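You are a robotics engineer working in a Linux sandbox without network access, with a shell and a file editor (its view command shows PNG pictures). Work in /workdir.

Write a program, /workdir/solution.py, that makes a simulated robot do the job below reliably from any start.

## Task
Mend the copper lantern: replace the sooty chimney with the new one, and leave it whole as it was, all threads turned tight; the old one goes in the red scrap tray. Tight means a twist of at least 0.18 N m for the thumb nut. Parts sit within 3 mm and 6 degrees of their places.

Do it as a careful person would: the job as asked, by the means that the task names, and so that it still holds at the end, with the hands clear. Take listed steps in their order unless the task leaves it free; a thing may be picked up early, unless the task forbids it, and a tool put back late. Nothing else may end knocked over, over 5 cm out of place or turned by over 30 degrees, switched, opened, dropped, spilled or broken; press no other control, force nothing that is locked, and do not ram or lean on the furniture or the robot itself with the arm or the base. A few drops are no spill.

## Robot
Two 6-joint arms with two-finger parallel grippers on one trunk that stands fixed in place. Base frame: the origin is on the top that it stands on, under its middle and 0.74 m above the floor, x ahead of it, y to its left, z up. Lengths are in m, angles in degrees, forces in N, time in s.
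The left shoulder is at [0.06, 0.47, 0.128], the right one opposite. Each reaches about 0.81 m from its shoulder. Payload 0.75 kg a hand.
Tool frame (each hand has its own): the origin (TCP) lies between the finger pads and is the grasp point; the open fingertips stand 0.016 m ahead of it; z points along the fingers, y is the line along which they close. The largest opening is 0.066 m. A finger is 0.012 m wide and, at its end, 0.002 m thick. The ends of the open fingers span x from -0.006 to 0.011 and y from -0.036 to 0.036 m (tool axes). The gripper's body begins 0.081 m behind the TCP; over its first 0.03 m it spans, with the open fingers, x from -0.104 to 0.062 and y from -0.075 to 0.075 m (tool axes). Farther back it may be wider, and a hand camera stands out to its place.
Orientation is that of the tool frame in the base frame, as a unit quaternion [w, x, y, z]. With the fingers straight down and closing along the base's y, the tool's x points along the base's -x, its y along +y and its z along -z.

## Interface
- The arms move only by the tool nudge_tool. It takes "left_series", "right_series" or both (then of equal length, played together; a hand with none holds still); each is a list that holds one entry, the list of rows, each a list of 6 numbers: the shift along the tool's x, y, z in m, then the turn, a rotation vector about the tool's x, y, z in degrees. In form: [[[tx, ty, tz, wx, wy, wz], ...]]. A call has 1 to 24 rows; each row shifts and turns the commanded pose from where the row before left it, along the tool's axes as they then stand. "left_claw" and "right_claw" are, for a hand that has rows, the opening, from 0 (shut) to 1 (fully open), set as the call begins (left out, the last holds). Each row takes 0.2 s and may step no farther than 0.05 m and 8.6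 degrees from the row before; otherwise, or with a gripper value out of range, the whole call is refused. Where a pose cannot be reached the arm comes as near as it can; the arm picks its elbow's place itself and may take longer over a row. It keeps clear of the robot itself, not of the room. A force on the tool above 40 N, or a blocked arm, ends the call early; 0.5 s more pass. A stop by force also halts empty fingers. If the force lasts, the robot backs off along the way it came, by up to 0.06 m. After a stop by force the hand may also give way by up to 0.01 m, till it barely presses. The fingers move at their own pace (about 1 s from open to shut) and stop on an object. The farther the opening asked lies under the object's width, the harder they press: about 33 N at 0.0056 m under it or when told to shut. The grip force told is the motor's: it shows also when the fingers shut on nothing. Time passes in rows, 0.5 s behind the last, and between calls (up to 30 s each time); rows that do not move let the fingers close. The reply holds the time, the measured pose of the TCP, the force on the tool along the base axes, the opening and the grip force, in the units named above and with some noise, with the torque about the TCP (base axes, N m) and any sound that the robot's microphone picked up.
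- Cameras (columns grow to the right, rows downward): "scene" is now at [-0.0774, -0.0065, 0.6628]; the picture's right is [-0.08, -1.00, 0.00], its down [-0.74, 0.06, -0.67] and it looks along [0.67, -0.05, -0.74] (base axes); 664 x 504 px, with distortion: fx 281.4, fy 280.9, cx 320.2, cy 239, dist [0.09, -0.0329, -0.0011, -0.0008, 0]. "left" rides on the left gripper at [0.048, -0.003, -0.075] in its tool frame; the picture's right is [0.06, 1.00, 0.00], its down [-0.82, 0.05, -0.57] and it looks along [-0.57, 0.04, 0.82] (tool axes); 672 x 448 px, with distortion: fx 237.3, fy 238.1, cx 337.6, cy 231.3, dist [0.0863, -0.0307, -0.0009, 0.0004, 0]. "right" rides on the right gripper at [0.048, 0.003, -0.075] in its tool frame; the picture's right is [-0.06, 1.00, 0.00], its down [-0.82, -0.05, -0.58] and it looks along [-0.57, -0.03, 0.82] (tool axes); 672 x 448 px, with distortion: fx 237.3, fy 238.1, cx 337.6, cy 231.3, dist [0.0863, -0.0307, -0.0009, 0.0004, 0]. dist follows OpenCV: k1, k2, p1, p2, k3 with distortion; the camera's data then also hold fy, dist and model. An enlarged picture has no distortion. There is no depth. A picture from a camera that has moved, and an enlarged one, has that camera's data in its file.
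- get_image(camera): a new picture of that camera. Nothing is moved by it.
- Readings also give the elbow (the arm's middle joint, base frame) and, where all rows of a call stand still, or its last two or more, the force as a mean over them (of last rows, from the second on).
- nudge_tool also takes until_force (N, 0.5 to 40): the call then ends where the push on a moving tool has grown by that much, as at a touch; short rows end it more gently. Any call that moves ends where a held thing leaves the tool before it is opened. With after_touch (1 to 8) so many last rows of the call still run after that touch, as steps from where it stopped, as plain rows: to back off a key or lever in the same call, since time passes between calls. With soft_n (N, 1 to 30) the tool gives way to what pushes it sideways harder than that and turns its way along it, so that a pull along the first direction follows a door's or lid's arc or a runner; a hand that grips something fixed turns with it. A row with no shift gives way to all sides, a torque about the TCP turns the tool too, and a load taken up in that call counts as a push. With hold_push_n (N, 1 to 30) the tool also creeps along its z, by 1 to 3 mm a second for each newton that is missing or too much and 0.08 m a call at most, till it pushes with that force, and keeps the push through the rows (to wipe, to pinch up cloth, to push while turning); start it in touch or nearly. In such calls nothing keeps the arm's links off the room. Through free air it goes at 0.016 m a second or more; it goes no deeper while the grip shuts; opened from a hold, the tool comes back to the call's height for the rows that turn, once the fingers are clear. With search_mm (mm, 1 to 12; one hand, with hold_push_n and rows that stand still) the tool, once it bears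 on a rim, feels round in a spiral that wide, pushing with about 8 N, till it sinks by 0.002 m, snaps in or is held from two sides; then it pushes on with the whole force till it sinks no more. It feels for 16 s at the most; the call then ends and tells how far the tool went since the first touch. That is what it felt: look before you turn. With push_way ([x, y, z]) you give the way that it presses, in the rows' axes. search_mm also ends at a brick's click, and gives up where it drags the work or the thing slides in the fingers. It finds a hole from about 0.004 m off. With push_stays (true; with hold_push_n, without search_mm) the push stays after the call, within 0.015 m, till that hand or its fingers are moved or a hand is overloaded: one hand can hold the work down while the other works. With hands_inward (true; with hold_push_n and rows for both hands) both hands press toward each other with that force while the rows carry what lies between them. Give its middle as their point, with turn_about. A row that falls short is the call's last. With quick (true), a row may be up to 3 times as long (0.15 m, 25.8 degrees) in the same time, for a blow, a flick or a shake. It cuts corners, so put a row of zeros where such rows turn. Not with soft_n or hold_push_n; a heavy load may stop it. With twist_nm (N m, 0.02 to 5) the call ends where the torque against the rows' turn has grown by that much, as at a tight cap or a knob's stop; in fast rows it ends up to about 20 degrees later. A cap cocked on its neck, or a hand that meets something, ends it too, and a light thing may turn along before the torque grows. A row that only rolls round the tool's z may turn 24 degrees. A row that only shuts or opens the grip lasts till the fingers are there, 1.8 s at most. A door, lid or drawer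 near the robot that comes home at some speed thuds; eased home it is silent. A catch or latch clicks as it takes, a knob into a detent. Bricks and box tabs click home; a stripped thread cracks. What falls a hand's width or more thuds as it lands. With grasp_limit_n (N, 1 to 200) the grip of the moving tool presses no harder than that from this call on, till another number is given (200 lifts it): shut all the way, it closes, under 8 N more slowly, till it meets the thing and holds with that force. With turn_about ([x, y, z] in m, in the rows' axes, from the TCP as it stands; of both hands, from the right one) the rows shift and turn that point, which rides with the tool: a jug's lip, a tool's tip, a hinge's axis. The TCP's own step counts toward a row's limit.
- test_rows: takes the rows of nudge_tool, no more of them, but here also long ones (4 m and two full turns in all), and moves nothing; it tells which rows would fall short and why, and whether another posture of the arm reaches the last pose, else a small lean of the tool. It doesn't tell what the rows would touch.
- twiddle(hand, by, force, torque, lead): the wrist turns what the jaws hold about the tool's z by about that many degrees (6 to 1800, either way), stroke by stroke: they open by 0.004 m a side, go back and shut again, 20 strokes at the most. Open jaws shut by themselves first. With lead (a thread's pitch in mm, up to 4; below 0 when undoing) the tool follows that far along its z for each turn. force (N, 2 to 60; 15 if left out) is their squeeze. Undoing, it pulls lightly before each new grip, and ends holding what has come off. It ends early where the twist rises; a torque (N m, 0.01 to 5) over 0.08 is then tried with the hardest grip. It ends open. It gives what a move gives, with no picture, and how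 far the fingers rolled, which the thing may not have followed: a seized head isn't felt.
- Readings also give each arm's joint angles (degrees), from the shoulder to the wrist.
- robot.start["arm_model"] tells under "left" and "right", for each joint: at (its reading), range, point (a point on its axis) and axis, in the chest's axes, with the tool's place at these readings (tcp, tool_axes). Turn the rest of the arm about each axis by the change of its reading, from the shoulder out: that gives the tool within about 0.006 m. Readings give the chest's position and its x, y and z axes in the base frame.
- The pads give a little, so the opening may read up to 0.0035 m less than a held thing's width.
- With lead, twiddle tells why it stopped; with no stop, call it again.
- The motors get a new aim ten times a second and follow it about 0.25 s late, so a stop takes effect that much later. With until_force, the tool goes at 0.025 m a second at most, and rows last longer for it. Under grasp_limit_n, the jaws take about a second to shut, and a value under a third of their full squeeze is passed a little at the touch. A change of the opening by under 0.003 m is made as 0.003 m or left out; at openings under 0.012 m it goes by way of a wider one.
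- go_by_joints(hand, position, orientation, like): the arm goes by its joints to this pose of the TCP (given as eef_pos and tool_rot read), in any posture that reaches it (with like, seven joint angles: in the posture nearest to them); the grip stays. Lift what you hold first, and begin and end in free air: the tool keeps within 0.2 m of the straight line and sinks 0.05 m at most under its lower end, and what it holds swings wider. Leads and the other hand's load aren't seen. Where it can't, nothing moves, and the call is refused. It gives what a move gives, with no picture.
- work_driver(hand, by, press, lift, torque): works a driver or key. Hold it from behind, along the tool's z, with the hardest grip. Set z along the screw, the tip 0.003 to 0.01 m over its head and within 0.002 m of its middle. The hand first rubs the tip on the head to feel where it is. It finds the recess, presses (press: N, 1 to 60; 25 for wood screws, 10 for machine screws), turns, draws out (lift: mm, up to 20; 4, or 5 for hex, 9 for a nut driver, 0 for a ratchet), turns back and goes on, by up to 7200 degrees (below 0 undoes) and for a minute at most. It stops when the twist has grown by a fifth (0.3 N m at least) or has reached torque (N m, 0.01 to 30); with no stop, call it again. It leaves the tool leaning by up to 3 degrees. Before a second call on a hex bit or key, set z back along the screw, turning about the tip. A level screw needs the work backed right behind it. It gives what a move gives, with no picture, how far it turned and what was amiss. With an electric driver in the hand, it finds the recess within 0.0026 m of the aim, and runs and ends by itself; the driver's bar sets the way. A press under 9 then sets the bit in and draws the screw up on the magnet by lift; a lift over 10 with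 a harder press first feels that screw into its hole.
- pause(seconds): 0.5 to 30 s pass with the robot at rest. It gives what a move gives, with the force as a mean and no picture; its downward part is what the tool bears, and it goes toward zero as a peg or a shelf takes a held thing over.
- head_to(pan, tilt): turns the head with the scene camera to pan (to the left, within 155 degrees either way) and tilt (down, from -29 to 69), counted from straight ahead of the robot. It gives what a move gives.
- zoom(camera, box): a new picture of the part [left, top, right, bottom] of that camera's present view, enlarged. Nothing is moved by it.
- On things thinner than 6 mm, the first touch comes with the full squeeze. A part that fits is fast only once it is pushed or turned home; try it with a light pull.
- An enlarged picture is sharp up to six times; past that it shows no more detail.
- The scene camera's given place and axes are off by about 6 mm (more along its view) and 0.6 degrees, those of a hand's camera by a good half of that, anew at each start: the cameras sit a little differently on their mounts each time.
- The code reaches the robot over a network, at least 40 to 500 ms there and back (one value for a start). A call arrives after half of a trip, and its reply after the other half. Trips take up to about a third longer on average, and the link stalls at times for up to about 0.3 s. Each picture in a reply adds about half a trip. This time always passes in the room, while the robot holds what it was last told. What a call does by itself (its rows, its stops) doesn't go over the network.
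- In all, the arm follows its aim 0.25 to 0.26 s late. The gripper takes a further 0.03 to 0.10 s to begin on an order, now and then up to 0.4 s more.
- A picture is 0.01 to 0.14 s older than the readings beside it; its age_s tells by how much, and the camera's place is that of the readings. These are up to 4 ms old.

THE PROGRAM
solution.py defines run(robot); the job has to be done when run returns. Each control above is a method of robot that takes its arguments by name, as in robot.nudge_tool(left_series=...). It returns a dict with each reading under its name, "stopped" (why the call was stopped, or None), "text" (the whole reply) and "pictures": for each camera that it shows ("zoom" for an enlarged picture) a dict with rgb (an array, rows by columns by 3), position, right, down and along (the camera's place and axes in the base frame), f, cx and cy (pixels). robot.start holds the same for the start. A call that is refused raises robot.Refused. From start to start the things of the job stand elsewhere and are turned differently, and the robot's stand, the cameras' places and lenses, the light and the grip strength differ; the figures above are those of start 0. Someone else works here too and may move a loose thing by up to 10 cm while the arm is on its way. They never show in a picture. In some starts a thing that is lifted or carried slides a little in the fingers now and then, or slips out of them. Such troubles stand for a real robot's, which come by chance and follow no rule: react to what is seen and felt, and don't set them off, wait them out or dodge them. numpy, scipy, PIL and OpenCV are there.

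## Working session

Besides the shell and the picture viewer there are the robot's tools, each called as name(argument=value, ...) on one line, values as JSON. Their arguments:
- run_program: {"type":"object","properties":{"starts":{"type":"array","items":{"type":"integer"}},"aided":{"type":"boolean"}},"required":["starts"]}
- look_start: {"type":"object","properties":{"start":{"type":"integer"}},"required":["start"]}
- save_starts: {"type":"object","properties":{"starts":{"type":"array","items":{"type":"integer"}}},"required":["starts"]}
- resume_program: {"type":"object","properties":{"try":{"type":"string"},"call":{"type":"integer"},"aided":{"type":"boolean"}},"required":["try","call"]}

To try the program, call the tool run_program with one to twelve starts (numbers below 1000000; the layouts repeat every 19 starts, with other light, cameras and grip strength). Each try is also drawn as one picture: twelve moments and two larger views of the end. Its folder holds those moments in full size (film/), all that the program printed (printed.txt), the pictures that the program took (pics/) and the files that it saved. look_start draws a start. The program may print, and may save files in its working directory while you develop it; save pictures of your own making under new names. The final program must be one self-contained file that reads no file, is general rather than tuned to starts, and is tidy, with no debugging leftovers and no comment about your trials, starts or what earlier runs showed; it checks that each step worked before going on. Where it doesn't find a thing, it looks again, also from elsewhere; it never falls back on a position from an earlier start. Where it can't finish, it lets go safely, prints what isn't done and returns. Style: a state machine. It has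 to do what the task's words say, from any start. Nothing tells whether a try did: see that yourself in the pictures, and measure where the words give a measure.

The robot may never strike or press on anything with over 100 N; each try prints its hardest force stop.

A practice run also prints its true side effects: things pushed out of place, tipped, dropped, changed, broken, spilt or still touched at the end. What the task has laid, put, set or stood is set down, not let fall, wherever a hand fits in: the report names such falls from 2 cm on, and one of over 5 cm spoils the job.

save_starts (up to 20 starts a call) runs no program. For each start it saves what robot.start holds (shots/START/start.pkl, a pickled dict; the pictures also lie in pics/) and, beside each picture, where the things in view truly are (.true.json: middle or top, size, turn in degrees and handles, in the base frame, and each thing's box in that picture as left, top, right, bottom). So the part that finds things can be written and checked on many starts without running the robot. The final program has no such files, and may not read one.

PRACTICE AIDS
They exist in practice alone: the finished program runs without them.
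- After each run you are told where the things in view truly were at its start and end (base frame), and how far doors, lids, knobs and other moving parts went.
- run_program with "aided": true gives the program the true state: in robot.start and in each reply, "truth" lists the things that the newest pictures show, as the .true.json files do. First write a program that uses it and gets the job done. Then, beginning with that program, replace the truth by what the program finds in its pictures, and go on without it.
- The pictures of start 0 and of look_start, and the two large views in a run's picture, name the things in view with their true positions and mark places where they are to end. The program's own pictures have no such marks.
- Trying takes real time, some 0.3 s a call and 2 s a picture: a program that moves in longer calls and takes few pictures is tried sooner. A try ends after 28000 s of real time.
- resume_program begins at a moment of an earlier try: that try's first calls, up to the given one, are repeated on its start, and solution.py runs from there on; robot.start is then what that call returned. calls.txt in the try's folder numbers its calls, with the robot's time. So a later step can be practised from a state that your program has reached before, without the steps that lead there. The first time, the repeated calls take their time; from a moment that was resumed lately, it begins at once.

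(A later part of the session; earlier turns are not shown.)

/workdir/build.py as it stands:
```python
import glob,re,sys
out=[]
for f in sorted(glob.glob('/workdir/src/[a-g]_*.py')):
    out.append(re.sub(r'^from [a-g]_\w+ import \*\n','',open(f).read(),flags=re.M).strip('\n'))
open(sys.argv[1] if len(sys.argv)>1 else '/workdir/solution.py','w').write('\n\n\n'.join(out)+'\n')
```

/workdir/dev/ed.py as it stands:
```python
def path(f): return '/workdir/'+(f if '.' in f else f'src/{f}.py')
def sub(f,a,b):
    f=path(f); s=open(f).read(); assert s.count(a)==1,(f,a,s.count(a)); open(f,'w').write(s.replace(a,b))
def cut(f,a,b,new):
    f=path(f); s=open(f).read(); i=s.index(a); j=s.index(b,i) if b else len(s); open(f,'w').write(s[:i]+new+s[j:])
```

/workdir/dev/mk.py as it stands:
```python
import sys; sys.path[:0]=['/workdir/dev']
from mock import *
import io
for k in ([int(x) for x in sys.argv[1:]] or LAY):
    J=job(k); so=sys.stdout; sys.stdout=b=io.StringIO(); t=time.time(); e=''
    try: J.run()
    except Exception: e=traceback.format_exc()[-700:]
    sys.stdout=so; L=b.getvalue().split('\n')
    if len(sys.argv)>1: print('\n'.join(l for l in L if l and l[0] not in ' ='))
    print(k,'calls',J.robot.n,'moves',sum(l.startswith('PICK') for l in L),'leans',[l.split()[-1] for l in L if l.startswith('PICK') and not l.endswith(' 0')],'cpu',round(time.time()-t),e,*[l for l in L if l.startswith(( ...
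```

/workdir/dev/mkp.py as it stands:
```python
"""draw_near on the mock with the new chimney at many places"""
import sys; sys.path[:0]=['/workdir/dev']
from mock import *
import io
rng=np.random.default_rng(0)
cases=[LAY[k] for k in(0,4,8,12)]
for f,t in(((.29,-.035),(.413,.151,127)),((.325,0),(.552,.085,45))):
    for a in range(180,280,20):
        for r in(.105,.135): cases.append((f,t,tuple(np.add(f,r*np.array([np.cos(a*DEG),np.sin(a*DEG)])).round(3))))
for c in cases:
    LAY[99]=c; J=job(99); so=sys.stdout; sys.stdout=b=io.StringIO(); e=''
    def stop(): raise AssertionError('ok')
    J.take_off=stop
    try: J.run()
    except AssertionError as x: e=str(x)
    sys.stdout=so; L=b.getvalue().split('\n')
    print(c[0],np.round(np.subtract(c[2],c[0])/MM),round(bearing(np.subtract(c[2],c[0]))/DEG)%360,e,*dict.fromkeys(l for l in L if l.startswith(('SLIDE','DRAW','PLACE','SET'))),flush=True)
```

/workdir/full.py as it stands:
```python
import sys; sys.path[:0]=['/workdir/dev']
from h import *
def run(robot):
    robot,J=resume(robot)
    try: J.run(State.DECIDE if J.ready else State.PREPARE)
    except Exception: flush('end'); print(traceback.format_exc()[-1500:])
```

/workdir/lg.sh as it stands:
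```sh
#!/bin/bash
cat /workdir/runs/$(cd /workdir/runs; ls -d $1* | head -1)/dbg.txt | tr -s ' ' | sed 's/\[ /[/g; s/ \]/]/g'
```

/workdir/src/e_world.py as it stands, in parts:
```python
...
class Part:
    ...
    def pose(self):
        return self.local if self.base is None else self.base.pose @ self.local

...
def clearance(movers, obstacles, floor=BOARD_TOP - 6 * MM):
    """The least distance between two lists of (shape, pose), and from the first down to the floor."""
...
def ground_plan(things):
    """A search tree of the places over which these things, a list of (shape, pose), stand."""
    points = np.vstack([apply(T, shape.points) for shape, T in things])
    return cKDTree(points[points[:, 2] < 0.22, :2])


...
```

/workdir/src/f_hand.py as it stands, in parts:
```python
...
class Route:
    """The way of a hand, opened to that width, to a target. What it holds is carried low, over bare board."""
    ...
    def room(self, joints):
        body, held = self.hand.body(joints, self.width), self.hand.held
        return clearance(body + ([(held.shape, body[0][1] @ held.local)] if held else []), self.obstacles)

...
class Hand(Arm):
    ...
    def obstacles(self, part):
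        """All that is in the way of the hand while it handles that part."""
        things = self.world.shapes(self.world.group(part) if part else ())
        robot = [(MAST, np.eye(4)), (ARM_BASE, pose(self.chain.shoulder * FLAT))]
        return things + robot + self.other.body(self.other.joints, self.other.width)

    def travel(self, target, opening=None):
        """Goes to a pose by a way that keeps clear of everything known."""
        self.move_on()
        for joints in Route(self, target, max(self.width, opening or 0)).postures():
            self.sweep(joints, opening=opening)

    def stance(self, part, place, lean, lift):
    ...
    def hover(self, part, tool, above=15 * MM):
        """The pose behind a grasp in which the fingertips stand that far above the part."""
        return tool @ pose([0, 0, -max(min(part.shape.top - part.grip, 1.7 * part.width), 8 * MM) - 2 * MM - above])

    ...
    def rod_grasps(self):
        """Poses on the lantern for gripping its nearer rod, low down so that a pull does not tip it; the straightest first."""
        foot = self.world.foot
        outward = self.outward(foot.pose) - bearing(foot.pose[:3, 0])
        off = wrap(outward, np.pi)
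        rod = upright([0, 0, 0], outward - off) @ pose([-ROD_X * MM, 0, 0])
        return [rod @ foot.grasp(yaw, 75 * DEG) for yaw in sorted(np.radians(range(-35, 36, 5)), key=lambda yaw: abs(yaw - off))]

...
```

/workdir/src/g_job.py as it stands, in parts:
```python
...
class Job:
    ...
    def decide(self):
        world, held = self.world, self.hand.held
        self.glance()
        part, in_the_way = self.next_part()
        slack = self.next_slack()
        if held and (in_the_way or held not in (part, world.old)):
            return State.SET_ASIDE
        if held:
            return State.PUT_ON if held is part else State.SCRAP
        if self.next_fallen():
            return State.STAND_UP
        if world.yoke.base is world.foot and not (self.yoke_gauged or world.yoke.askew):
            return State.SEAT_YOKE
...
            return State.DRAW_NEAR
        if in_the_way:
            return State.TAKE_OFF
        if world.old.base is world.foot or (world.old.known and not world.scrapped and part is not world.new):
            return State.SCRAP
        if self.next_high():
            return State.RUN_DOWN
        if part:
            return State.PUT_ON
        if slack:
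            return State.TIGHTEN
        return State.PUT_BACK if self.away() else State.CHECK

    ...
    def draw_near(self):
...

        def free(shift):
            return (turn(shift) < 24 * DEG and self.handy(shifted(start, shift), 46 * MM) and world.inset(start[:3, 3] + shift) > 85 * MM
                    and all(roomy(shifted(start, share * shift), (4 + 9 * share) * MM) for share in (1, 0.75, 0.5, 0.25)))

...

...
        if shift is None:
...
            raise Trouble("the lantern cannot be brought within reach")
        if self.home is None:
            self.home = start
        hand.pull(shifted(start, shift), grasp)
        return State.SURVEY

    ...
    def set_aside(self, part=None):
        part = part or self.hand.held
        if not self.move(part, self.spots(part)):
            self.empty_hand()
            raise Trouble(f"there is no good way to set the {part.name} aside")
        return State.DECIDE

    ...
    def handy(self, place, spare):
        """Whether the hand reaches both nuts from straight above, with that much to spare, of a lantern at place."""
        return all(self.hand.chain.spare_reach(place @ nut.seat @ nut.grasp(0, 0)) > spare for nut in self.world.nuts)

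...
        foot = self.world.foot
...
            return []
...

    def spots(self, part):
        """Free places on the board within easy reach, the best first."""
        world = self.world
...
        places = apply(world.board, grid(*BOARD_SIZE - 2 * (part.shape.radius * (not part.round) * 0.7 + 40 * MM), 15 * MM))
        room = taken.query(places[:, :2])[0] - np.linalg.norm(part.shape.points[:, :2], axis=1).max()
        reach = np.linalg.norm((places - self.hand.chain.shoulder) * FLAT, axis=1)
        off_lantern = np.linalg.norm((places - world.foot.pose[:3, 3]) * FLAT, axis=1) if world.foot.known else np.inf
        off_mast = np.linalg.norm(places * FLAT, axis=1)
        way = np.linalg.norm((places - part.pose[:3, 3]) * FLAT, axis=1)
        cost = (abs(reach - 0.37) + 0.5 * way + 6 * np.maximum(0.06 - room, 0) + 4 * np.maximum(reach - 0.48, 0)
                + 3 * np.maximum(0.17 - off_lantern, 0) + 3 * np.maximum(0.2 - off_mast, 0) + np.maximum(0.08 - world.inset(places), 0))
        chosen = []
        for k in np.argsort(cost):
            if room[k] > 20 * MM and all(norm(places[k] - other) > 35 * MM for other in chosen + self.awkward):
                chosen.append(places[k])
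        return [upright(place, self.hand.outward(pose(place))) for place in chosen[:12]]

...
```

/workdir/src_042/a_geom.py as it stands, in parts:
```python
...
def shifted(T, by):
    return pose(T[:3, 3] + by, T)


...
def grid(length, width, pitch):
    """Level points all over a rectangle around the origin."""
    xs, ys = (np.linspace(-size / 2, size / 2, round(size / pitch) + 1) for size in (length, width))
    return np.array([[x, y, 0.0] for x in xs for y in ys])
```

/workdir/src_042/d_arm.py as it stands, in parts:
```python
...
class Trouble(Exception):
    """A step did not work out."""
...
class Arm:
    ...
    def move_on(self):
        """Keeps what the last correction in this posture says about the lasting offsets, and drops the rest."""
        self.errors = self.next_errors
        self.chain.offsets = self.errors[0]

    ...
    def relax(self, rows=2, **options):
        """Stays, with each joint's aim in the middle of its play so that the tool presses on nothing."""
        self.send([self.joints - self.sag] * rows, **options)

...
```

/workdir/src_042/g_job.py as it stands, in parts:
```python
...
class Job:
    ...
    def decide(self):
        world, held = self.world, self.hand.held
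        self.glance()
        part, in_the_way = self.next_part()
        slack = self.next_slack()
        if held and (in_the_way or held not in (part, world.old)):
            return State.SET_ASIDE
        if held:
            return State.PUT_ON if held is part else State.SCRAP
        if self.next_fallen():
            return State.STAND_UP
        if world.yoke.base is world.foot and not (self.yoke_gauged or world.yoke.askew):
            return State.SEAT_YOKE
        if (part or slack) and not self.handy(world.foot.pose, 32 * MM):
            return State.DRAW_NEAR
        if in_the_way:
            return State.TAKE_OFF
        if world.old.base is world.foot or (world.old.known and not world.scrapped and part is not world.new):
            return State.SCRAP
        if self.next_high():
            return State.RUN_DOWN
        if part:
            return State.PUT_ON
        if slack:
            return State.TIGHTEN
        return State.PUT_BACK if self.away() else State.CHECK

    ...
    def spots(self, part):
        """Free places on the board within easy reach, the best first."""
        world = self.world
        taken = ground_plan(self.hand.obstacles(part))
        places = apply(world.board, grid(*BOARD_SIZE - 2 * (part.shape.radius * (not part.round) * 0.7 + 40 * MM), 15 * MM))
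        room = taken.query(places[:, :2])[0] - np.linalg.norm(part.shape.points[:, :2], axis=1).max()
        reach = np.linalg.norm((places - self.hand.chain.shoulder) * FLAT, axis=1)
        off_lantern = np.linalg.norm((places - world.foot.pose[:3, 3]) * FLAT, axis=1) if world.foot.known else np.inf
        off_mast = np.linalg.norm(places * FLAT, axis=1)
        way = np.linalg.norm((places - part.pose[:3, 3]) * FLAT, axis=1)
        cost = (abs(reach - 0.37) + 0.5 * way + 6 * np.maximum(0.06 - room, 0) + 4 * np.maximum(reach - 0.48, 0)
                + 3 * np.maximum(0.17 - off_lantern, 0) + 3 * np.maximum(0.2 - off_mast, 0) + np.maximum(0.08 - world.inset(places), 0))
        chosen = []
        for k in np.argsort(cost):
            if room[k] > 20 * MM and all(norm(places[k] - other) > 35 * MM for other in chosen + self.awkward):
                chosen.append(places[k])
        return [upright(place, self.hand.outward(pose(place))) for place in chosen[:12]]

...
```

```bash
cd /workdir; python - <<'E'
import sys; sys.path[:0]=['/workdir/dev']
from ed import *
cut('g_job','        grasp = max(hand.rod_grasps()','        if self.home is None:','''        def access(grasp):
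            return min(room(start @ grasp), room(hand.hover(world.foot, start @ grasp)), 12 * MM)

        grasp = max(hand.rod_grasps(), key=access)
        shift = next(filter(free, sorted(grid(0.3, 0.3, 5 * MM), key=cost)), None) if access(grasp) > 5 * MM else None
        if shift is None:
            if world.new.base is None and clearance([(CHIMNEY, world.new.pose)], self.lane()) < 15 * MM:
                return self.set_aside(world.new)
            raise Trouble("the lantern cannot be brought within reach")
''')
sub('g_job','''    def spots(self, part):
''','''    def lane(self):
        """The strip to keep free between the arm and a lantern that has yet to be drawn near, as a list of (shape, pose)."""
        foot = self.world.foot
        if not foot.known or self.handy(foot.pose, 32 * MM):
            return []
        way = (self.hand.chain.shoulder - foot.pose[:3, 3]) * FLAT
        return [(FOOT, shifted(foot.pose, share * way)) for share in np.linspace(0, 0.6, 8)]

    def spots(self, part):
''')
sub('g_job','taken = ground_plan(self.hand.obstacles(part))','taken = ground_plan(self.hand.obstacles(part) + self.lane())')
sub('g_job','if (part or slack) and not self.handy(world.foot.pose, 32 * MM):','if (part or slack) and self.lane():')
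sub('dev/mkp.py','range(120,260,20)','range(180,280,20)')
sub('dev/mkp.py',"('SLIDE','DRAW')","('SLIDE','DRAW','PLACE','SET')")
E
time python dev/mkp.py; rm -f *.st
```

```text
(0.29, -0.035) [89. 87.] 44 ok SLIDE [290. -35.  10.] to [240. -70.  10.] 15
(0.325, 0) [75. 71.] 43 ok SLIDE [325.   0.  10.] to [260. -80.  10.] 15
(0.29, -0.035) [-110.  -27.] 194 ok SLIDE [290. -35.  10.] to [270. -95.  10.] 35
(0.325, 0) [93. 97.] 46 ok SLIDE [325.   0.  10.] to [260. -80.  10.] 15
(0.29, -0.035) [-105.    0.] 180 ok SLIDE [290. -35.  10.] to [270. -85.  10.] 20
(0.29, -0.035) [-135.    0.] 180 ok SLIDE [290. -35.  10.] to [250. -75.  10.] 15
(0.29, -0.035) [-99. -36.] 200 ok PLACE new chimney [ 364. -194.   10.] None yaw 0 SLIDE [290. -35.  10.] to [250. -75.  10.] 15
(0.29, -0.035) [-127.  -46.] 200  SLIDE [290. -35.  10.] to [260. -80.  10.] 25 DRAW_NEAR: there is no room for the hand
(0.29, -0.035) [-80. -67.] 220 ok PLACE new chimney [ 364. -194.   10.] None yaw 0 SLIDE [290. -35.  10.] to [250. -75.  10.] 15
(0.29, -0.035) [-103.  -87.] 220 ok PLACE new chimney [ 364. -194.   10.] None yaw 0 SLIDE [290. -35.  10.] to [250. -75.  10.] 15
(0.29, -0.035) [-53. -91.] 240 ok PLACE new chimney [ 364. -194.   10.] None yaw 0 SLIDE [290. -35.  10.] to [250. -75.  10.] 15
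(0.29, -0.035) [ -68. -117.] 240 ok PLACE new chimney [ 364. -194.   10.] None yaw 0 SLIDE [290. -35.  10.] to [250. -75.  10.] 15
(0.29, -0.035) [ -18. -103.] 260 ok PLACE new chimney [ 364. -194.   10.] None yaw 0 SLIDE [290. -35.  10.] to [250. -75.  10.] 15
(0.29, -0.035) [ -23. -133.] 260  SLIDE [290. -35.  10.] to [250. -75.  10.] -5 DRAW_NEAR: there is no room for the hand
(0.325, 0) [-105.    0.] 180 ok SLIDE [325.   0.  10.] to [275. -90.  10.] 20
(0.325, 0) [-135.    0.] 180 ok SLIDE [325.   0.  10.] to [260. -80.  10.] 15
(0.325, 0) [-99. -36.] 200 ok PLACE new chimney [ 389. -170.   10.] None yaw 0 SLIDE [325.   0.  10.] to [260. -80.  10.] 15
(0.325, 0) [-127.  -46.] 200 too many troubles SLIDE [325.   0.  10.] to [280. -95.  10.] 25 DRAW_NEAR: there is no room for the hand
(0.325, 0) [-80. -67.] 220 ok PLACE new chimney [ 389. -170.   10.] None yaw 0 SLIDE [325.   0.  10.] to [260. -80.  10.] 15
(0.325, 0) [-103.  -87.] 220 ok PLACE new chimney [ 389. -170.   10.] None yaw 0 SLIDE [325.   0.  10.] to [260. -80.  10.] 15
(0.325, 0) [-53. -91.] 240 ok PLACE new chimney [ 389. -170.   10.] None yaw 0 SLIDE [325.   0.  10.] to [260. -80.  10.] 15
(0.325, 0) [ -68. -117.] 240 ok PLACE new chimney [ 389. -170.   10.] None yaw 0 SLIDE [325.   0.  10.] to [260. -80.  10.] 15
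(0.325, 0) [ -18. -103.] 260 ok PLACE new chimney [ 389. -170.   10.] None yaw 0 SLIDE [325.   0.  10.] to [260. -80.  10.] 15
(0.325, 0) [ -23. -133.] 260 too many troubles SLIDE [325.   0.  10.] to [230. -65.  10.] -5 DRAW_NEAR: there is no room for the hand
real	4m54.033s
user	4m53.832s
sys	0m0.416s
```

```bash
cd /workdir; python - <<'E'
import sys; sys.path[:0]=['/workdir/dev']
from ed import *
sub('f_hand','''        self.move_on()
        for joints in Route(''','''        self.move_on()
        if opening and self.width > opening + 4 * MM:
            self.relax(opening=opening)
        for joints in Route(''')
sub('dev/mkp.py','range(180,280,20)','(200,260)')
sub('dev/mkp.py','(.105,.135)','(.135,)')
E
time python dev/mkp.py; time python dev/mk.py 0 8 9 12 3; rm -f *.st; cp -r src src_044; python build.py; cp solution.py built_044.py; wc -l solution.py; python -m pyflakes solution.py 2>&1 | head; cp full.py solution.py; cat dev/limit
```

```text
(0.29, -0.035) [89. 87.] 44 ok SLIDE [290. -35.  10.] to [240. -70.  10.] 15
(0.325, 0) [75. 71.] 43 ok SLIDE [325.   0.  10.] to [260. -80.  10.] 15
(0.29, -0.035) [-110.  -27.] 194 ok SLIDE [290. -35.  10.] to [270. -95.  10.] 35
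(0.325, 0) [93. 97.] 46 ok SLIDE [325.   0.  10.] to [260. -80.  10.] 15
(0.29, -0.035) [-127.  -46.] 200 ok SLIDE [290. -35.  10.] to [260. -80.  10.] 25
(0.29, -0.035) [ -23. -133.] 260 ok SLIDE [290. -35.  10.] to [250. -75.  10.] -5
(0.325, 0) [-127.  -46.] 200 ok SLIDE [325.   0.  10.] to [280. -95.  10.] 25
(0.325, 0) [ -23. -133.] 260 ok SLIDE [325.   0.  10.] to [230. -65.  10.] -5
SLIDE [290. -35.  10.] to [240. -70.  10.] 15
JUMP [ 81.  -4. 122.  30.   8. -16.] [ 85.  -5. 131.  34.  -8. -18.]
JUMP [ 53. -17. 146.   8.  -8.  -5.] [ 46. -18. 138.   7.   8.  -4.]
UNSCREW 50
PICK thumb nut [275. -35. 183.] yaw 1 lean 0
PLACE thumb nut [ 322. -216.   10.] None yaw 0
UNSCREW -50
PICK thumb nut [ 205. -105.  183.] yaw -3 lean 0
PLACE thumb nut [ 112. -176.   10.] None yaw 0
PICK yoke [240. -70. 172.] yaw -21 lean 0
PLACE yoke [ 206. -268.   10.] None yaw 0
PICK cowl [240. -70. 132.] yaw -1 lean 0
PLACE cowl [ 396. -141.   10.] None yaw 0
PICK globe [240. -70.  48.] yaw -1 lean 0
PLACE globe [ 279. -279.   10.] None yaw 0
PICK sooty chimney [240. -70.  48.] yaw 9 lean 0
PLACE sooty chimney [ 154. -217.   10.] None yaw -30
PICK new chimney [379.  52.  10.] yaw 1 lean 20
PLACE new chimney [ 280. -174.   10.] None yaw 10
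PICK new chimney [ 280. -174.   10.] yaw 0 lean 0
PLACE new chimney [ 0.  0. 38.] lantern yaw 9
PICK sooty chimney [ 154. -217.   10.] yaw -70 lean 75
PLACE sooty chimney [-23.  10.   4.] scrap tray yaw 22
PICK globe [ 279. -279.   10.] yaw 0 lean 0
PLACE globe [ 0.  0. 38.] lantern yaw -1
PICK cowl [ 396. -141.   10.] yaw 0 lean 0
PLACE cowl [  0.   0. 122.] lantern yaw -1
PICK yoke [ 206. -268.   10.] yaw 0 lean 0
PLACE yoke [  0.   0. 162.] lantern yaw -21
SHAKE
SHAKE
PICK thumb nut [ 112. -176.   10.] yaw 0 lean 0
PLACE thumb nut [-50.   0. 167.] lantern yaw -23
RUN_DOWN -50
PICK thumb nut [ 322. -216.   10.] yaw 0 lean 0
PLACE thumb nut [ 50.   0. 167.] lantern yaw 151
RUN_DOWN 50
TIGHTEN -50
TIGHTEN 50
TIGHTEN -50
SLIDE [240. -70.  10.] to [290. -35.  10.]
The lantern is mended.
0 calls 630 moves 14 leans ['20', '75'] cpu 85 
SLIDE [290. -35.  10.] to [270. -95.  10.] 35
JUMP [ 46.  -4. 125. -38.   8.  18.] [ 41.  -4. 131. -46.  -8.  22.]
JUMP [ 18.  -5. 136. -41.  -8.  11.] [ 15.  -7. 129. -36.   8.  10.]
UNSCREW 50
PICK thumb nut [305. -60. 183.] yaw -4 lean 0
PLACE thumb nut [ 112. -176.   10.] None yaw 0
UNSCREW -50
PICK thumb nut [ 235. -130.  183.] yaw 2 lean 0
PLACE thumb nut [ 238. -258.   10.] None yaw 0
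PICK yoke [270. -95. 172.] yaw -16 lean 0
PLACE yoke [438. -56.  10.] None yaw 0
PICK cowl [270. -95. 132.] yaw 4 lean 0
PLACE cowl [ 332. -226.   10.] None yaw 0
PICK globe [270. -95.  48.] yaw -6 lean 0
PLACE globe [ 143. -270.   10.] None yaw 0
PICK sooty chimney [270. -95.  48.] yaw 14 lean 0
PLACE sooty chimney [ 216. -343.   10.] None yaw 20
PICK new chimney [180. -62.  10.] yaw 6 lean 0
PLACE new chimney [ 0.  0. 38.] lantern yaw 14
PICK sooty chimney [ 216. -343.   10.] yaw 80 lean 45
PLACE sooty chimney [-23.  10.   4.] scrap tray yaw 18
PICK globe [ 143. -270.   10.] yaw 0 lean 0
PLACE globe [ 0.  0. 38.] lantern yaw -6
PICK cowl [ 332. -226.   10.] yaw 0 lean 0
PLACE cowl [  0.   0. 122.] lantern yaw 4
PICK yoke [438. -56.  10.] yaw 0 lean 0
PLACE yoke [  0.   0. 162.] lantern yaw -16
SHAKE
SHAKE
PICK thumb nut [ 238. -258.   10.] yaw 0 lean 0
PLACE thumb nut [-50.   0. 167.] lantern yaw -18
RUN_DOWN -50
PICK thumb nut [ 112. -176.   10.] yaw 0 lean 0
PLACE thumb nut [ 50.   0. 167.] lantern yaw 146
RUN_DOWN 50
TIGHTEN -50
TIGHTEN 50
TIGHTEN -50
SLIDE [270. -95.  10.] to [290. -35.  10.]
JUMP [ 38.  -1. 126. -43.   8.  20.] [ 35.  -2. 135. -51.  -8.  24.]
JUMP [ 43.  -0. 136. -31.  -8.  18.] [ 38.  -3. 130. -27.   8.  15.]
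The lantern is mended.
8 calls 600 moves 13 leans ['45'] cpu 80 
UNSCREW 50
PICK thumb nut [290. -36. 183.] yaw 3 lean 0
PLACE thumb nut [ 340. -219.   10.] None yaw 0
UNSCREW -50
PICK thumb nut [ 220. -106.  183.] yaw -1 lean 0
PLACE thumb nut [ 256. -241.   10.] None yaw 0
PICK yoke [255. -71. 172.] yaw -19 lean 0
PLACE yoke [ 109. -243.   10.] None yaw 0
PICK cowl [255. -71. 132.] yaw 1 lean 0
PLACE cowl [ 414. -145.   10.] None yaw 0
PICK globe [255. -71.  48.] yaw 1 lean 0
PLACE globe [   4. -202.   10.] None yaw 0
PICK sooty chimney [255. -71.  48.] yaw 11 lean 0
PLACE sooty chimney [ 192. -305.   10.] None yaw 0
PICK new chimney [ 138. -120.   10.] yaw -27 lean 0
PLACE new chimney [ 0.  0. 38.] lantern yaw 11
PICK sooty chimney [ 192. -305.   10.] yaw -80 lean 35
PLACE sooty chimney [-23. -10.   4.] scrap tray yaw -7
PICK globe [   4. -202.   10.] yaw 0 lean 0
PLACE globe [ 0.  0. 38.] lantern yaw 1
PICK cowl [ 414. -145.   10.] yaw 0 lean 0
PLACE cowl [  0.   0. 122.] lantern yaw 1
PICK yoke [ 109. -243.   10.] yaw 0 lean 0
PLACE yoke [  0.   0. 162.] lantern yaw -19
SHAKE
SHAKE
PICK thumb nut [ 256. -241.   10.] yaw 0 lean 0
PLACE thumb nut [-50.   0. 167.] lantern yaw -21
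RUN_DOWN -50
PICK thumb nut [ 340. -220.   10.] yaw 0 lean 0
PLACE thumb nut [ 50.   0. 167.] lantern yaw 153
RUN_DOWN 50
TIGHTEN -50
TIGHTEN 50
TIGHTEN -50
The lantern is mended.
9 calls 570 moves 13 leans ['35'] cpu 70 
SLIDE [325.   0.  10.] to [260. -80.  10.] 15
JUMP [ 41.   5. 120.   7.   8. -19.] [ 42.   5. 128.   1.  -8. -12.]
JUMP [ 46. -18. 147.  -2.  -8.   1.] [ 40. -18. 139.  -2.   8.   1.]
UNSCREW 50
PICK thumb nut [295. -45. 183.] yaw -6 lean 0
PLACE thumb nut [ 336. -223.   10.] None yaw 0
UNSCREW -50
PICK thumb nut [ 225. -115.  183.] yaw 0 lean 0
PLACE thumb nut [ 251. -245.   10.] None yaw 0
PICK yoke [260. -80. 172.] yaw -18 lean 0
PLACE yoke [431. -63.  10.] None yaw 0
PICK cowl [260. -80. 132.] yaw 2 lean 0
PLACE cowl [ 116. -172.   10.] None yaw 0
PICK globe [260. -80.  48.] yaw 2 lean 0
PLACE globe [ 178. -235.   10.] None yaw -20
PICK sooty chimney [260. -80.  48.] yaw 12 lean 0
PLACE sooty chimney [ 389. -170.   10.] None yaw 0
PICK new chimney [418.  97.  10.] yaw 2 lean 35
PLACE new chimney [ 283. -192.   10.] None yaw 40
PICK new chimney [ 283. -192.   10.] yaw 30 lean 0
PLACE new chimney [ 0.  0. 38.] lantern yaw 12
PICK sooty chimney [ 389. -170.   10.] yaw 0 lean 55
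JUMP [ 44.  -9. 129.  -1.   8.  -0.] [ 42.  -9. 136.  -1.  -1.   1.]
STRAIGHT [ 42. -11. 134.  -1.  -1.   1.]
STRAIGHT [ 42.  -2. 139.   0. -13.  -0.]
PLACE sooty chimney [-23. -10.   4.] scrap tray yaw -3
JUMP [ 42.   9. 124.   3.  -8.  -4.] [ 41.  25.  92.  13.   8. -15.]
PICK globe [ 178. -235.   10.] yaw -20 lean 0
PLACE globe [ 0.  0. 38.] lantern yaw 2
PICK cowl [ 116. -172.   10.] yaw 0 lean 0
PLACE cowl [  0.   0. 122.] lantern yaw 2
PICK yoke [431. -63.  10.] yaw 0 lean 0
PLACE yoke [  0.   0. 162.] lantern yaw -18
SHAKE
SHAKE
PICK thumb nut [ 251. -245.   10.] yaw 0 lean 0
PLACE thumb nut [-50.   0. 167.] lantern yaw -20
RUN_DOWN -50
PICK thumb nut [ 336. -223.   10.] yaw 0 lean 0
PLACE thumb nut [ 50.   0. 167.] lantern yaw 154
RUN_DOWN 50
TIGHTEN -50
TIGHTEN 50
TIGHTEN -50
SLIDE [260. -80.  10.] to [325.   0.  10.]
JUMP [ 77. -21. 146.  20.   8.  -5.] [ 78. -14. 150.  30.  -8. -12.]
JUMP [ 55.   0. 136.  20.  -8. -13.] [ 48.  -3. 129.  18.   8. -11.]
The lantern is mended.
12 calls 633 moves 14 leans ['35', '55'] cpu 83 
UNSCREW 50
PICK thumb nut [290. -36. 183.] yaw 3 lean 0
PLACE thumb nut [ 340. -219.   10.] None yaw 0
UNSCREW -50
PICK thumb nut [ 220. -106.  183.] yaw -1 lean 0
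PLACE thumb nut [ 120. -169.   10.] None yaw 0
PICK yoke [255. -71. 172.] yaw -19 lean 0
PLACE yoke [ 213. -262.   10.] None yaw 0
PICK cowl [255. -71. 132.] yaw 1 lean 0
PLACE cowl [ 414. -145.   10.] None yaw 0
PICK globe [255. -71.  48.] yaw 1 lean 0
PLACE globe [  25. -202.   10.] None yaw 0
PICK sooty chimney [255. -71.  48.] yaw 11 lean 0
PLACE sooty chimney [ 119. -253.   10.] None yaw 0
PICK new chimney [232.  58.  10.] yaw 118 lean 0
PLACE new chimney [ 0.  0. 38.] lantern yaw 11
PICK sooty chimney [ 119. -253.   10.] yaw 60 lean 20
PLACE sooty chimney [-23. -10.   4.] scrap tray yaw -2
PICK globe [  25. -202.   10.] yaw 0 lean 0
PLACE globe [ 0.  0. 38.] lantern yaw 1
PICK cowl [ 414. -145.   10.] yaw 0 lean 0
PLACE cowl [  0.   0. 122.] lantern yaw 1
PICK yoke [ 213. -262.   10.] yaw 0 lean 0
PLACE yoke [  0.   0. 162.] lantern yaw -19
SHAKE
SHAKE
PICK thumb nut [ 120. -169.   10.] yaw 0 lean 0
PLACE thumb nut [-50.   0. 167.] lantern yaw -21
RUN_DOWN -50
PICK thumb nut [ 340. -220.   10.] yaw 0 lean 0
PLACE thumb nut [ 50.   0. 167.] lantern yaw 153
RUN_DOWN 50
TIGHTEN -50
TIGHTEN 50
TIGHTEN -50
The lantern is mended.
3 calls 572 moves 13 leans ['20'] cpu 62 
2071 solution.py
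python3.13: No module named pyflakes
2300
real	0m53.784s
user	0m53.901s
sys	0m0.132s

real	6m20.786s
user	6m20.609s
sys	0m0.230s
```

run_program(starts=[152,153,154,155,156,157,158,160,164,166,171,175], aided=true)

```text
start 152: the program ran to its end; ended at 1468 s after 1007 calls; force stops 0; side effects: none; picture: runs/044_start152/film.png
truly, at the start (base frame, m): new chimney middle [0.379, 0.052, 0.046], turned -1.0 degrees; ribbed amber globe middle [0.29, -0.035, 0.093], turned 45.0 degrees; copper cowl middle [0.29, -0.035, 0.152], turned 45.0 degrees; brass yoke middle [0.29, -0.035, 0.189], turned 45.0 degrees; thumb nut middle [0.255, -0.071, 0.184], turned 45.0 degrees; thumb nut middle [0.325, 0.0, 0.184], turned 45.0 degrees; sooty chimney middle [0.29, -0.035, 0.084], turned 45.0 degrees; scrap top [0.417, 0.212, 0.014], turned 143.0 degrees; lantern foot middle [0.29, -0.035, 0.1], turned 45.0 degrees; red scrap tray middle [0.417, 0.212, 0.023], turned 143.0 degrees; grey work board middle [0.318, -0.064, 0.005], turned 45.0 degrees; lantern leaflet middle [0.328, 0.397, 0.133], turned 43.0 degrees
truly, at the end (base frame, m): new chimney middle [0.288, -0.035, 0.084], turned 30.0 degrees; ribbed amber globe middle [0.289, -0.034, 0.093], turned 41.0 degrees; copper cowl middle [0.289, -0.034, 0.152], turned 38.0 degrees; brass yoke middle [0.289, -0.035, 0.189], turned 38.0 degrees; thumb nut middle [0.249, -0.066, 0.184], turned -132.0 degrees; thumb nut middle [0.328, -0.004, 0.185], turned 149.0 degrees; sooty chimney middle [0.442, 0.187, 0.05], turned 140.0 degrees; scrap top [0.417, 0.212, 0.014], turned 142.0 degrees; lantern leaflet middle [0.328, 0.397, 0.133], turned 43.0 degrees

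start 153: the program ran to its end; ended at 1423 s after 965 calls; force stops 0; side effects: none; picture: runs/044_start153/film.png
truly, at the start (base frame, m): new chimney middle [0.392, 0.112, 0.046], turned 92.0 degrees; ribbed amber globe middle [0.255, -0.071, 0.093], turned 45.0 degrees; copper cowl middle [0.255, -0.071, 0.152], turned 45.0 degrees; brass yoke middle [0.255, -0.071, 0.189], turned 45.0 degrees; thumb nut middle [0.219, -0.106, 0.184], turned 45.0 degrees; thumb nut middle [0.29, -0.035, 0.184], turned 45.0 degrees; sooty chimney middle [0.255, -0.071, 0.084], turned 45.0 degrees; scrap top [0.481, 0.014, 0.014], turned 45.0 degrees; lantern foot middle [0.255, -0.071, 0.1], turned 45.0 degrees; grey work board middle [0.283, -0.099, 0.005], turned 45.0 degrees; red scrap tray middle [0.481, 0.014, 0.023], turned 45.0 degrees; lantern leaflet middle [0.305, 0.395, 0.133], turned 49.0 degrees
truly, at the end (base frame, m): new chimney middle [0.255, -0.072, 0.084], turned 153.0 degrees; ribbed amber globe middle [0.255, -0.073, 0.093], turned 50.0 degrees; copper cowl middle [0.256, -0.073, 0.152], turned 48.0 degrees; brass yoke middle [0.255, -0.072, 0.189], turned 44.0 degrees; thumb nut middle [0.218, -0.107, 0.185], turned 3.0 degrees; thumb nut middle [0.291, -0.038, 0.184], turned 45.0 degrees; sooty chimney middle [0.472, -0.007, 0.05], turned -50.0 degrees; scrap top [0.481, 0.014, 0.014], turned 45.0 degrees; lantern leaflet middle [0.305, 0.395, 0.133], turned 49.0 degrees

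start 154: the program ran to its end; ended at 1596 s after 1046 calls; force stops 0; side effects: none; picture: runs/044_start154/film.png
truly, at the start (base frame, m): new chimney middle [0.355, 0.147, 0.046], turned -8.0 degrees; ribbed amber globe middle [0.325, 0.0, 0.093], turned 45.0 degrees; copper cowl middle [0.325, 0.0, 0.152], turned 45.0 degrees; brass yoke middle [0.325, 0.0, 0.189], turned 45.0 degrees; thumb nut middle [0.29, -0.035, 0.184], turned 45.0 degrees; thumb nut middle [0.361, 0.035, 0.184], turned 45.0 degrees; sooty chimney middle [0.325, 0.0, 0.084], turned 45.0 degrees; scrap top [0.479, 0.076, 0.014], turned -16.0 degrees; lantern foot middle [0.325, 0.0, 0.1], turned 45.0 degrees; grey work board middle [0.354, -0.028, 0.005], turned 45.0 degrees; red scrap tray middle [0.479, 0.076, 0.023], turned -16.0 degrees; lantern leaflet middle [0.358, 0.44, 0.133], turned 47.0 degrees
truly, at the end (base frame, m): new chimney middle [0.321, 0.001, 0.084], turned 74.0 degrees; ribbed amber globe middle [0.321, 0.001, 0.093], turned 48.0 degrees; copper cowl middle [0.321, 0.001, 0.152], turned 48.0 degrees; brass yoke middle [0.32, 0.001, 0.189], turned 46.0 degrees; thumb nut middle [0.286, -0.035, 0.185], turned 4.0 degrees; thumb nut middle [0.355, 0.038, 0.184], turned 60.0 degrees; sooty chimney middle [0.453, 0.082, 0.05], turned 23.0 degrees; scrap top [0.479, 0.077, 0.014], turned -16.0 degrees; lantern leaflet middle [0.358, 0.44, 0.133], turned 47.0 degrees

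start 155: the program ran to its end; ended at 1251 s after 963 calls; force stops 0; side effects: none; picture: runs/044_start155/film.png
truly, at the start (base frame, m): new chimney middle [0.232, 0.058, 0.046], turned 8.0 degrees; ribbed amber globe middle [0.255, -0.071, 0.093], turned 45.0 degrees; copper cowl middle [0.255, -0.071, 0.152], turned 45.0 degrees; brass yoke middle [0.255, -0.071, 0.189], turned 45.0 degrees; thumb nut middle [0.219, -0.106, 0.184], turned 45.0 degrees; thumb nut middle [0.29, -0.035, 0.184], turned 45.0 degrees; sooty chimney middle [0.255, -0.071, 0.084], turned 45.0 degrees; scrap top [0.416, 0.033, 0.014], turned 23.0 degrees; lantern foot middle [0.255, -0.071, 0.1], turned 45.0 degrees; red scrap tray middle [0.416, 0.033, 0.023], turned 23.0 degrees; grey work board middle [0.283, -0.099, 0.005], turned 45.0 degrees; lantern leaflet middle [0.313, 0.351, 0.133], turned 49.0 degrees
truly, at the end (base frame, m): new chimney middle [0.255, -0.071, 0.084], turned -114.0 degrees; ribbed amber globe middle [0.255, -0.071, 0.093], turned 46.0 degrees; copper cowl middle [0.255, -0.071, 0.152], turned 42.0 degrees; brass yoke middle [0.255, -0.07, 0.189], turned 45.0 degrees; thumb nut middle [0.219, -0.106, 0.185], turned -1.0 degrees; thumb nut middle [0.29, -0.036, 0.184], turned 50.0 degrees; sooty chimney middle [0.4, 0.015, 0.05], turned -39.0 degrees; scrap top [0.416, 0.033, 0.014], turned 23.0 degrees; lantern leaflet middle [0.313, 0.351, 0.133], turned 49.0 degrees

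start 156: the program ran to its end; ended at 1543 s after 1132 calls; force stops 0; side effects: none; picture: runs/044_start156/film.png
truly, at the start (base frame, m): new chimney middle [0.4, 0.071, 0.046], turned 49.0 degrees; ribbed amber globe middle [0.325, 0.0, 0.093], turned 45.0 degrees; copper cowl middle [0.325, 0.0, 0.152], turned 45.0 degrees; brass yoke middle [0.325, 0.0, 0.189], turned 45.0 degrees; thumb nut middle [0.29, -0.035, 0.184], turned 45.0 degrees; thumb nut middle [0.361, 0.035, 0.184], turned 45.0 degrees; sooty chimney middle [0.325, 0.0, 0.084], turned 45.0 degrees; scrap top [0.552, 0.085, 0.014], turned 45.0 degrees; lantern foot middle [0.325, 0.0, 0.1], turned 45.0 degrees; grey work board middle [0.354, -0.028, 0.005], turned 45.0 degrees; red scrap tray middle [0.552, 0.085, 0.023], turned 45.0 degrees
truly, at the end (base frame, m): new chimney middle [0.317, 0.007, 0.084], turned 110.0 degrees; ribbed amber globe middle [0.318, 0.007, 0.093], turned 50.0 degrees; copper cowl middle [0.319, 0.007, 0.152], turned 50.0 degrees; brass yoke middle [0.317, 0.007, 0.189], turned 49.0 degrees; thumb nut middle [0.35, 0.045, 0.185], turned 164.0 degrees; thumb nut middle [0.285, -0.031, 0.184], turned -102.0 degrees; sooty chimney middle [0.546, 0.061, 0.05], turned 12.0 degrees; scrap top [0.551, 0.085, 0.014], turned 45.0 degrees; lantern leaflet middle [0.29, 0.583, 0.133], turned 113.0 degrees

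start 157: the program ran to its end; ended at 1361 s after 905 calls; force stops 0; side effects: none; picture: runs/044_start157/film.png
truly, at the start (base frame, m): new chimney middle [0.332, 0.092, 0.046], turned 45.0 degrees; ribbed amber globe middle [0.255, -0.071, 0.093], turned 45.0 degrees; copper cowl middle [0.255, -0.071, 0.152], turned 45.0 degrees; brass yoke middle [0.255, -0.071, 0.189], turned 45.0 degrees; thumb nut middle [0.219, -0.106, 0.184], turned 45.0 degrees; thumb nut middle [0.29, -0.035, 0.184], turned 45.0 degrees; sooty chimney middle [0.255, -0.071, 0.084], turned 45.0 degrees; scrap top [0.392, 0.013, 0.014], turned -123.0 degrees; lantern foot middle [0.255, -0.071, 0.1], turned 45.0 degrees; red scrap tray middle [0.392, 0.013, 0.023], turned -123.0 degrees; grey work board middle [0.283, -0.099, 0.005], turned 45.0 degrees; lantern leaflet middle [0.27, 0.361, 0.133], turned 40.0 degrees
truly, at the end (base frame, m): new chimney middle [0.254, -0.072, 0.084], turned 19.0 degrees; ribbed amber globe middle [0.255, -0.071, 0.093], turned 45.0 degrees; copper cowl middle [0.255, -0.07, 0.152], turned 44.0 degrees; brass yoke middle [0.254, -0.072, 0.189], turned 44.0 degrees; thumb nut middle [0.218, -0.106, 0.184], turned -121.0 degrees; thumb nut middle [0.29, -0.037, 0.185], turned 170.0 degrees; sooty chimney middle [0.371, 0.0, 0.05], turned 26.0 degrees; scrap top [0.392, 0.013, 0.014], turned -124.0 degrees; lantern leaflet middle [0.27, 0.361, 0.133], turned 40.0 degrees

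start 158: the program ran to its end; ended at 1310 s after 944 calls; force stops 0; side effects: none; picture: runs/044_start158/film.png
truly, at the start (base frame, m): new chimney middle [0.39, 0.066, 0.046], turned 75.0 degrees; ribbed amber globe middle [0.255, -0.071, 0.093], turned 45.0 degrees; copper cowl middle [0.255, -0.071, 0.152], turned 45.0 degrees; brass yoke middle [0.255, -0.071, 0.189], turned 45.0 degrees; thumb nut middle [0.219, -0.106, 0.184], turned 45.0 degrees; thumb nut middle [0.29, -0.035, 0.184], turned 45.0 degrees; sooty chimney middle [0.255, -0.071, 0.084], turned 45.0 degrees; scrap top [0.481, 0.014, 0.014], turned 45.0 degrees; lantern foot middle [0.255, -0.071, 0.1], turned 45.0 degrees; grey work board middle [0.283, -0.099, 0.005], turned 45.0 degrees; red scrap tray middle [0.481, 0.014, 0.023], turned 45.0 degrees; lantern leaflet middle [0.277, 0.367, 0.133], turned 59.0 degrees
truly, at the end (base frame, m): new chimney middle [0.254, -0.072, 0.084], turned 85.0 degrees; ribbed amber globe middle [0.255, -0.072, 0.093], turned 36.0 degrees; copper cowl middle [0.255, -0.072, 0.152], turned 46.0 degrees; brass yoke middle [0.254, -0.073, 0.189], turned 43.0 degrees; thumb nut middle [0.218, -0.106, 0.184], turned -126.0 degrees; thumb nut middle [0.29, -0.038, 0.185], turned 175.0 degrees; sooty chimney middle [0.472, -0.007, 0.05], turned -52.0 degrees; scrap top [0.481, 0.014, 0.014], turned 45.0 degrees; lantern leaflet middle [0.277, 0.367, 0.133], turned 59.0 degrees

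start 160: the program ran to its end; ended at 1558 s after 1051 calls; force stops 0; side effects: none; picture: runs/044_start160/film.png
truly, at the start (base frame, m): new chimney middle [0.18, -0.062, 0.046], turned -47.0 degrees; ribbed amber globe middle [0.29, -0.035, 0.093], turned 45.0 degrees; copper cowl middle [0.29, -0.035, 0.152], turned 45.0 degrees; brass yoke middle [0.29, -0.035, 0.189], turned 45.0 degrees; thumb nut middle [0.255, -0.071, 0.184], turned 45.0 degrees; thumb nut middle [0.325, 0.0, 0.184], turned 45.0 degrees; sooty chimney middle [0.29, -0.035, 0.084], turned 45.0 degrees; scrap top [0.413, 0.151, 0.014], turned 127.0 degrees; lantern foot middle [0.29, -0.035, 0.1], turned 45.0 degrees; grey work board middle [0.318, -0.064, 0.005], turned 45.0 degrees; red scrap tray middle [0.413, 0.151, 0.023], turned 127.0 degrees; lantern leaflet middle [0.363, 0.398, 0.133], turned 44.0 degrees
truly, at the end (base frame, m): new chimney middle [0.302, -0.039, 0.084], turned -61.0 degrees; ribbed amber globe middle [0.302, -0.038, 0.093], turned 42.0 degrees; copper cowl middle [0.303, -0.038, 0.152], turned 54.0 degrees; brass yoke middle [0.301, -0.039, 0.189], turned 51.0 degrees; thumb nut middle [0.27, -0.077, 0.184], turned -95.0 degrees; thumb nut middle [0.334, 0.0, 0.185], turned -142.0 degrees; sooty chimney middle [0.417, 0.133, 0.05], turned 117.0 degrees; scrap top [0.413, 0.152, 0.014], turned 127.0 degrees; lantern leaflet middle [0.363, 0.398, 0.133], turned 44.0 degrees

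start 164: the program ran to its end; ended at 1521 s after 1014 calls; force stops 0; side effects: none; picture: runs/044_start164/film.png
truly, at the start (base frame, m): new chimney middle [0.418, 0.097, 0.046], turned -168.0 degrees; ribbed amber globe middle [0.325, 0.0, 0.093], turned 45.0 degrees; copper cowl middle [0.325, 0.0, 0.152], turned 45.0 degrees; brass yoke middle [0.325, 0.0, 0.189], turned 45.0 degrees; thumb nut middle [0.29, -0.035, 0.184], turned 45.0 degrees; thumb nut middle [0.361, 0.035, 0.184], turned 45.0 degrees; sooty chimney middle [0.325, 0.0, 0.084], turned 45.0 degrees; scrap top [0.552, 0.085, 0.014], turned 45.0 degrees; lantern foot middle [0.325, 0.0, 0.1], turned 45.0 degrees; grey work board middle [0.354, -0.028, 0.005], turned 45.0 degrees; lantern leaflet middle [0.367, 0.416, 0.133], turned 48.0 degrees; red scrap tray middle [0.552, 0.085, 0.023], turned 45.0 degrees
truly, at the end (base frame, m): new chimney middle [0.33, -0.01, 0.084], turned -119.0 degrees; ribbed amber globe middle [0.33, -0.01, 0.093], turned 37.0 degrees; copper cowl middle [0.33, -0.009, 0.152], turned 41.0 degrees; brass yoke middle [0.33, -0.01, 0.189], turned 40.0 degrees; thumb nut middle [0.292, -0.042, 0.185], turned -11.0 degrees; thumb nut middle [0.368, 0.023, 0.184], turned 55.0 degrees; sooty chimney middle [0.55, 0.06, 0.05], turned 114.0 degrees; scrap top [0.552, 0.085, 0.014], turned 45.0 degrees; lantern leaflet middle [0.367, 0.416, 0.133], turned 48.0 degrees

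start 166: the simulator could not run this start; take another

start 171: the program ran to its end; ended at 1485 s after 1061 calls; force stops 0; side effects: none; picture: runs/044_start171/film.png
truly, at the start (base frame, m): new chimney middle [0.379, 0.052, 0.046], turned -1.0 degrees; ribbed amber globe middle [0.29, -0.035, 0.093], turned 45.0 degrees; copper cowl middle [0.29, -0.035, 0.152], turned 45.0 degrees; brass yoke middle [0.29, -0.035, 0.189], turned 45.0 degrees; thumb nut middle [0.255, -0.071, 0.184], turned 45.0 degrees; thumb nut middle [0.325, 0.0, 0.184], turned 45.0 degrees; sooty chimney middle [0.29, -0.035, 0.084], turned 45.0 degrees; scrap top [0.417, 0.212, 0.014], turned 143.0 degrees; lantern foot middle [0.29, -0.035, 0.1], turned 45.0 degrees; red scrap tray middle [0.417, 0.212, 0.023], turned 143.0 degrees; grey work board middle [0.318, -0.064, 0.005], turned 45.0 degrees; lantern leaflet middle [0.328, 0.397, 0.133], turned 43.0 degrees
truly, at the end (base frame, m): new chimney middle [0.286, -0.035, 0.084], turned 46.0 degrees; ribbed amber globe middle [0.287, -0.034, 0.093], turned 48.0 degrees; copper cowl middle [0.287, -0.033, 0.152], turned 46.0 degrees; brass yoke middle [0.286, -0.034, 0.189], turned 49.0 degrees; thumb nut middle [0.253, -0.072, 0.185], turned -36.0 degrees; thumb nut middle [0.319, 0.003, 0.184], turned 61.0 degrees; sooty chimney middle [0.43, 0.181, 0.05], turned 92.0 degrees; scrap top [0.417, 0.212, 0.014], turned 142.0 degrees; lantern leaflet middle [0.328, 0.397, 0.133], turned 43.0 degrees

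start 175: the program ran to its end; ended at 1924 s after 1162 calls; force stops 0; side effects: none; picture: runs/044_start175/film.png
truly, at the start (base frame, m): new chimney middle [0.4, 0.071, 0.046], turned 49.0 degrees; ribbed amber globe middle [0.325, 0.0, 0.093], turned 45.0 degrees; copper cowl middle [0.325, 0.0, 0.152], turned 45.0 degrees; brass yoke middle [0.325, 0.0, 0.189], turned 45.0 degrees; thumb nut middle [0.29, -0.035, 0.184], turned 45.0 degrees; thumb nut middle [0.361, 0.035, 0.184], turned 45.0 degrees; sooty chimney middle [0.325, 0.0, 0.084], turned 45.0 degrees; scrap top [0.552, 0.085, 0.014], turned 45.0 degrees; lantern foot middle [0.325, 0.0, 0.1], turned 45.0 degrees; grey work board middle [0.354, -0.028, 0.005], turned 45.0 degrees; red scrap tray middle [0.552, 0.085, 0.023], turned 45.0 degrees
truly, at the end (base frame, m): new chimney middle [0.324, 0.003, 0.084], turned 41.0 degrees; ribbed amber globe middle [0.325, 0.004, 0.093], turned 46.0 degrees; copper cowl middle [0.326, 0.004, 0.152], turned 46.0 degrees; brass yoke middle [0.324, 0.003, 0.189], turned 45.0 degrees; thumb nut middle [0.289, -0.032, 0.184], turned -121.0 degrees; thumb nut middle [0.36, 0.039, 0.185], turned -125.0 degrees; sooty chimney middle [0.549, 0.059, 0.05], turned -95.0 degrees; scrap top [0.551, 0.085, 0.014], turned 45.0 degrees; lantern leaflet middle [0.29, 0.583, 0.133], turned 112.0 degrees
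```

```bash
cd /workdir; cat tw.sh; for d in runs/044*; do n=$(basename $d); echo "== $n: $(./lg.sh $n | grep -E '^([A-Z_]+: |Assert|GATHER|SHAKE|MISSES|The lantern|Not done)' | sed -E 's/thumb nut/nut/; s/ chimney//; s/  +/ /g; s/ w 0.*//; s/; the commanded.*//; s/stopped in row [0-9]+ .right hand.: //' | tr '\n' ';')"; done; for d in runs/044*; do n=$(basename $d); echo "$n $(./lg.sh $n | awk '/^TIGHTEN/{if(s)printf "%s/%d ",m,c; s=1;m=0;c=0} /^    twist/&&s{c++; if($3>m)m=$3} END{printf "%s/%d",m,c}') free $(./lg.sh $n | awk '/^    twist 6 /{printf "%s ",$3}' | tr ' ' '\n' | sort -n | awk '{a[NR]=$1}END{print a[int(NR/2)]}')"; done
```

```text
#!/bin/bash
/workdir/lg.sh $1 | grep -E "twist 6 " | awk '{printf "%s ", $3*1000}'; /workdir/lg.sh $1 | sed -n '/^TIGHTEN/,$p' | grep -E "twist|look th|TIGHTEN|left the|shut" | awk '{ if ($1=="twist") printf "%s%s ", ($2==8?"*":""),$3*1000; else if ($0 ~ /shut/) printf "\n "; else print "\n" $0 }' | grep -vE '^$|====='
== 044_start152: The lantern is mended.;
== 044_start153: MISSES new;The lantern is mended.;
== 044_start154: The lantern is mended.;
== 044_start155: The lantern is mended.;
== 044_start156: SCRAP: it found no way there; nothing moved;UNLOAD: the sooty does not touch down where it should;The lantern is mended.;
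== 044_start157: The lantern is mended.;
== 044_start158: The lantern is mended.;
== 044_start160: The lantern is mended.;
== 044_start164: MISSES globe;MISSES globe;The lantern is mended.;
== 044_start171: SCRAP: the held thing left the tool;GATHER sooty lean 35;MISSES globe;The lantern is mended.;
== 044_start175: SET_ASIDE: the held thing left the tool;PUT_ON: the nut is not where it was;GATHER nut lean 35;GATHER nut lean 25;TIGHTEN: a nut does not come tight;The lantern is mended.;
044_start152 0/0 0/0 0/0 free 
044_start153 0/0 0/0 0/0 free 
044_start154 0/0 0/0 0/0 free 
044_start155 0/0 0/0 0/0 free 
044_start156 0/0 0/0 0/0 free 
044_start157 0/0 0/0 0/0 free 
044_start158 0/0 0/0 0/0 free 
044_start160 0/0 0/0 0/0 free 
044_start164 0/0 0/0 0/0 free 
044_start171 0/0 0/0 0/0 free 
044_start175 0/0 0/0 0/0 0/0 0/0 free 
```

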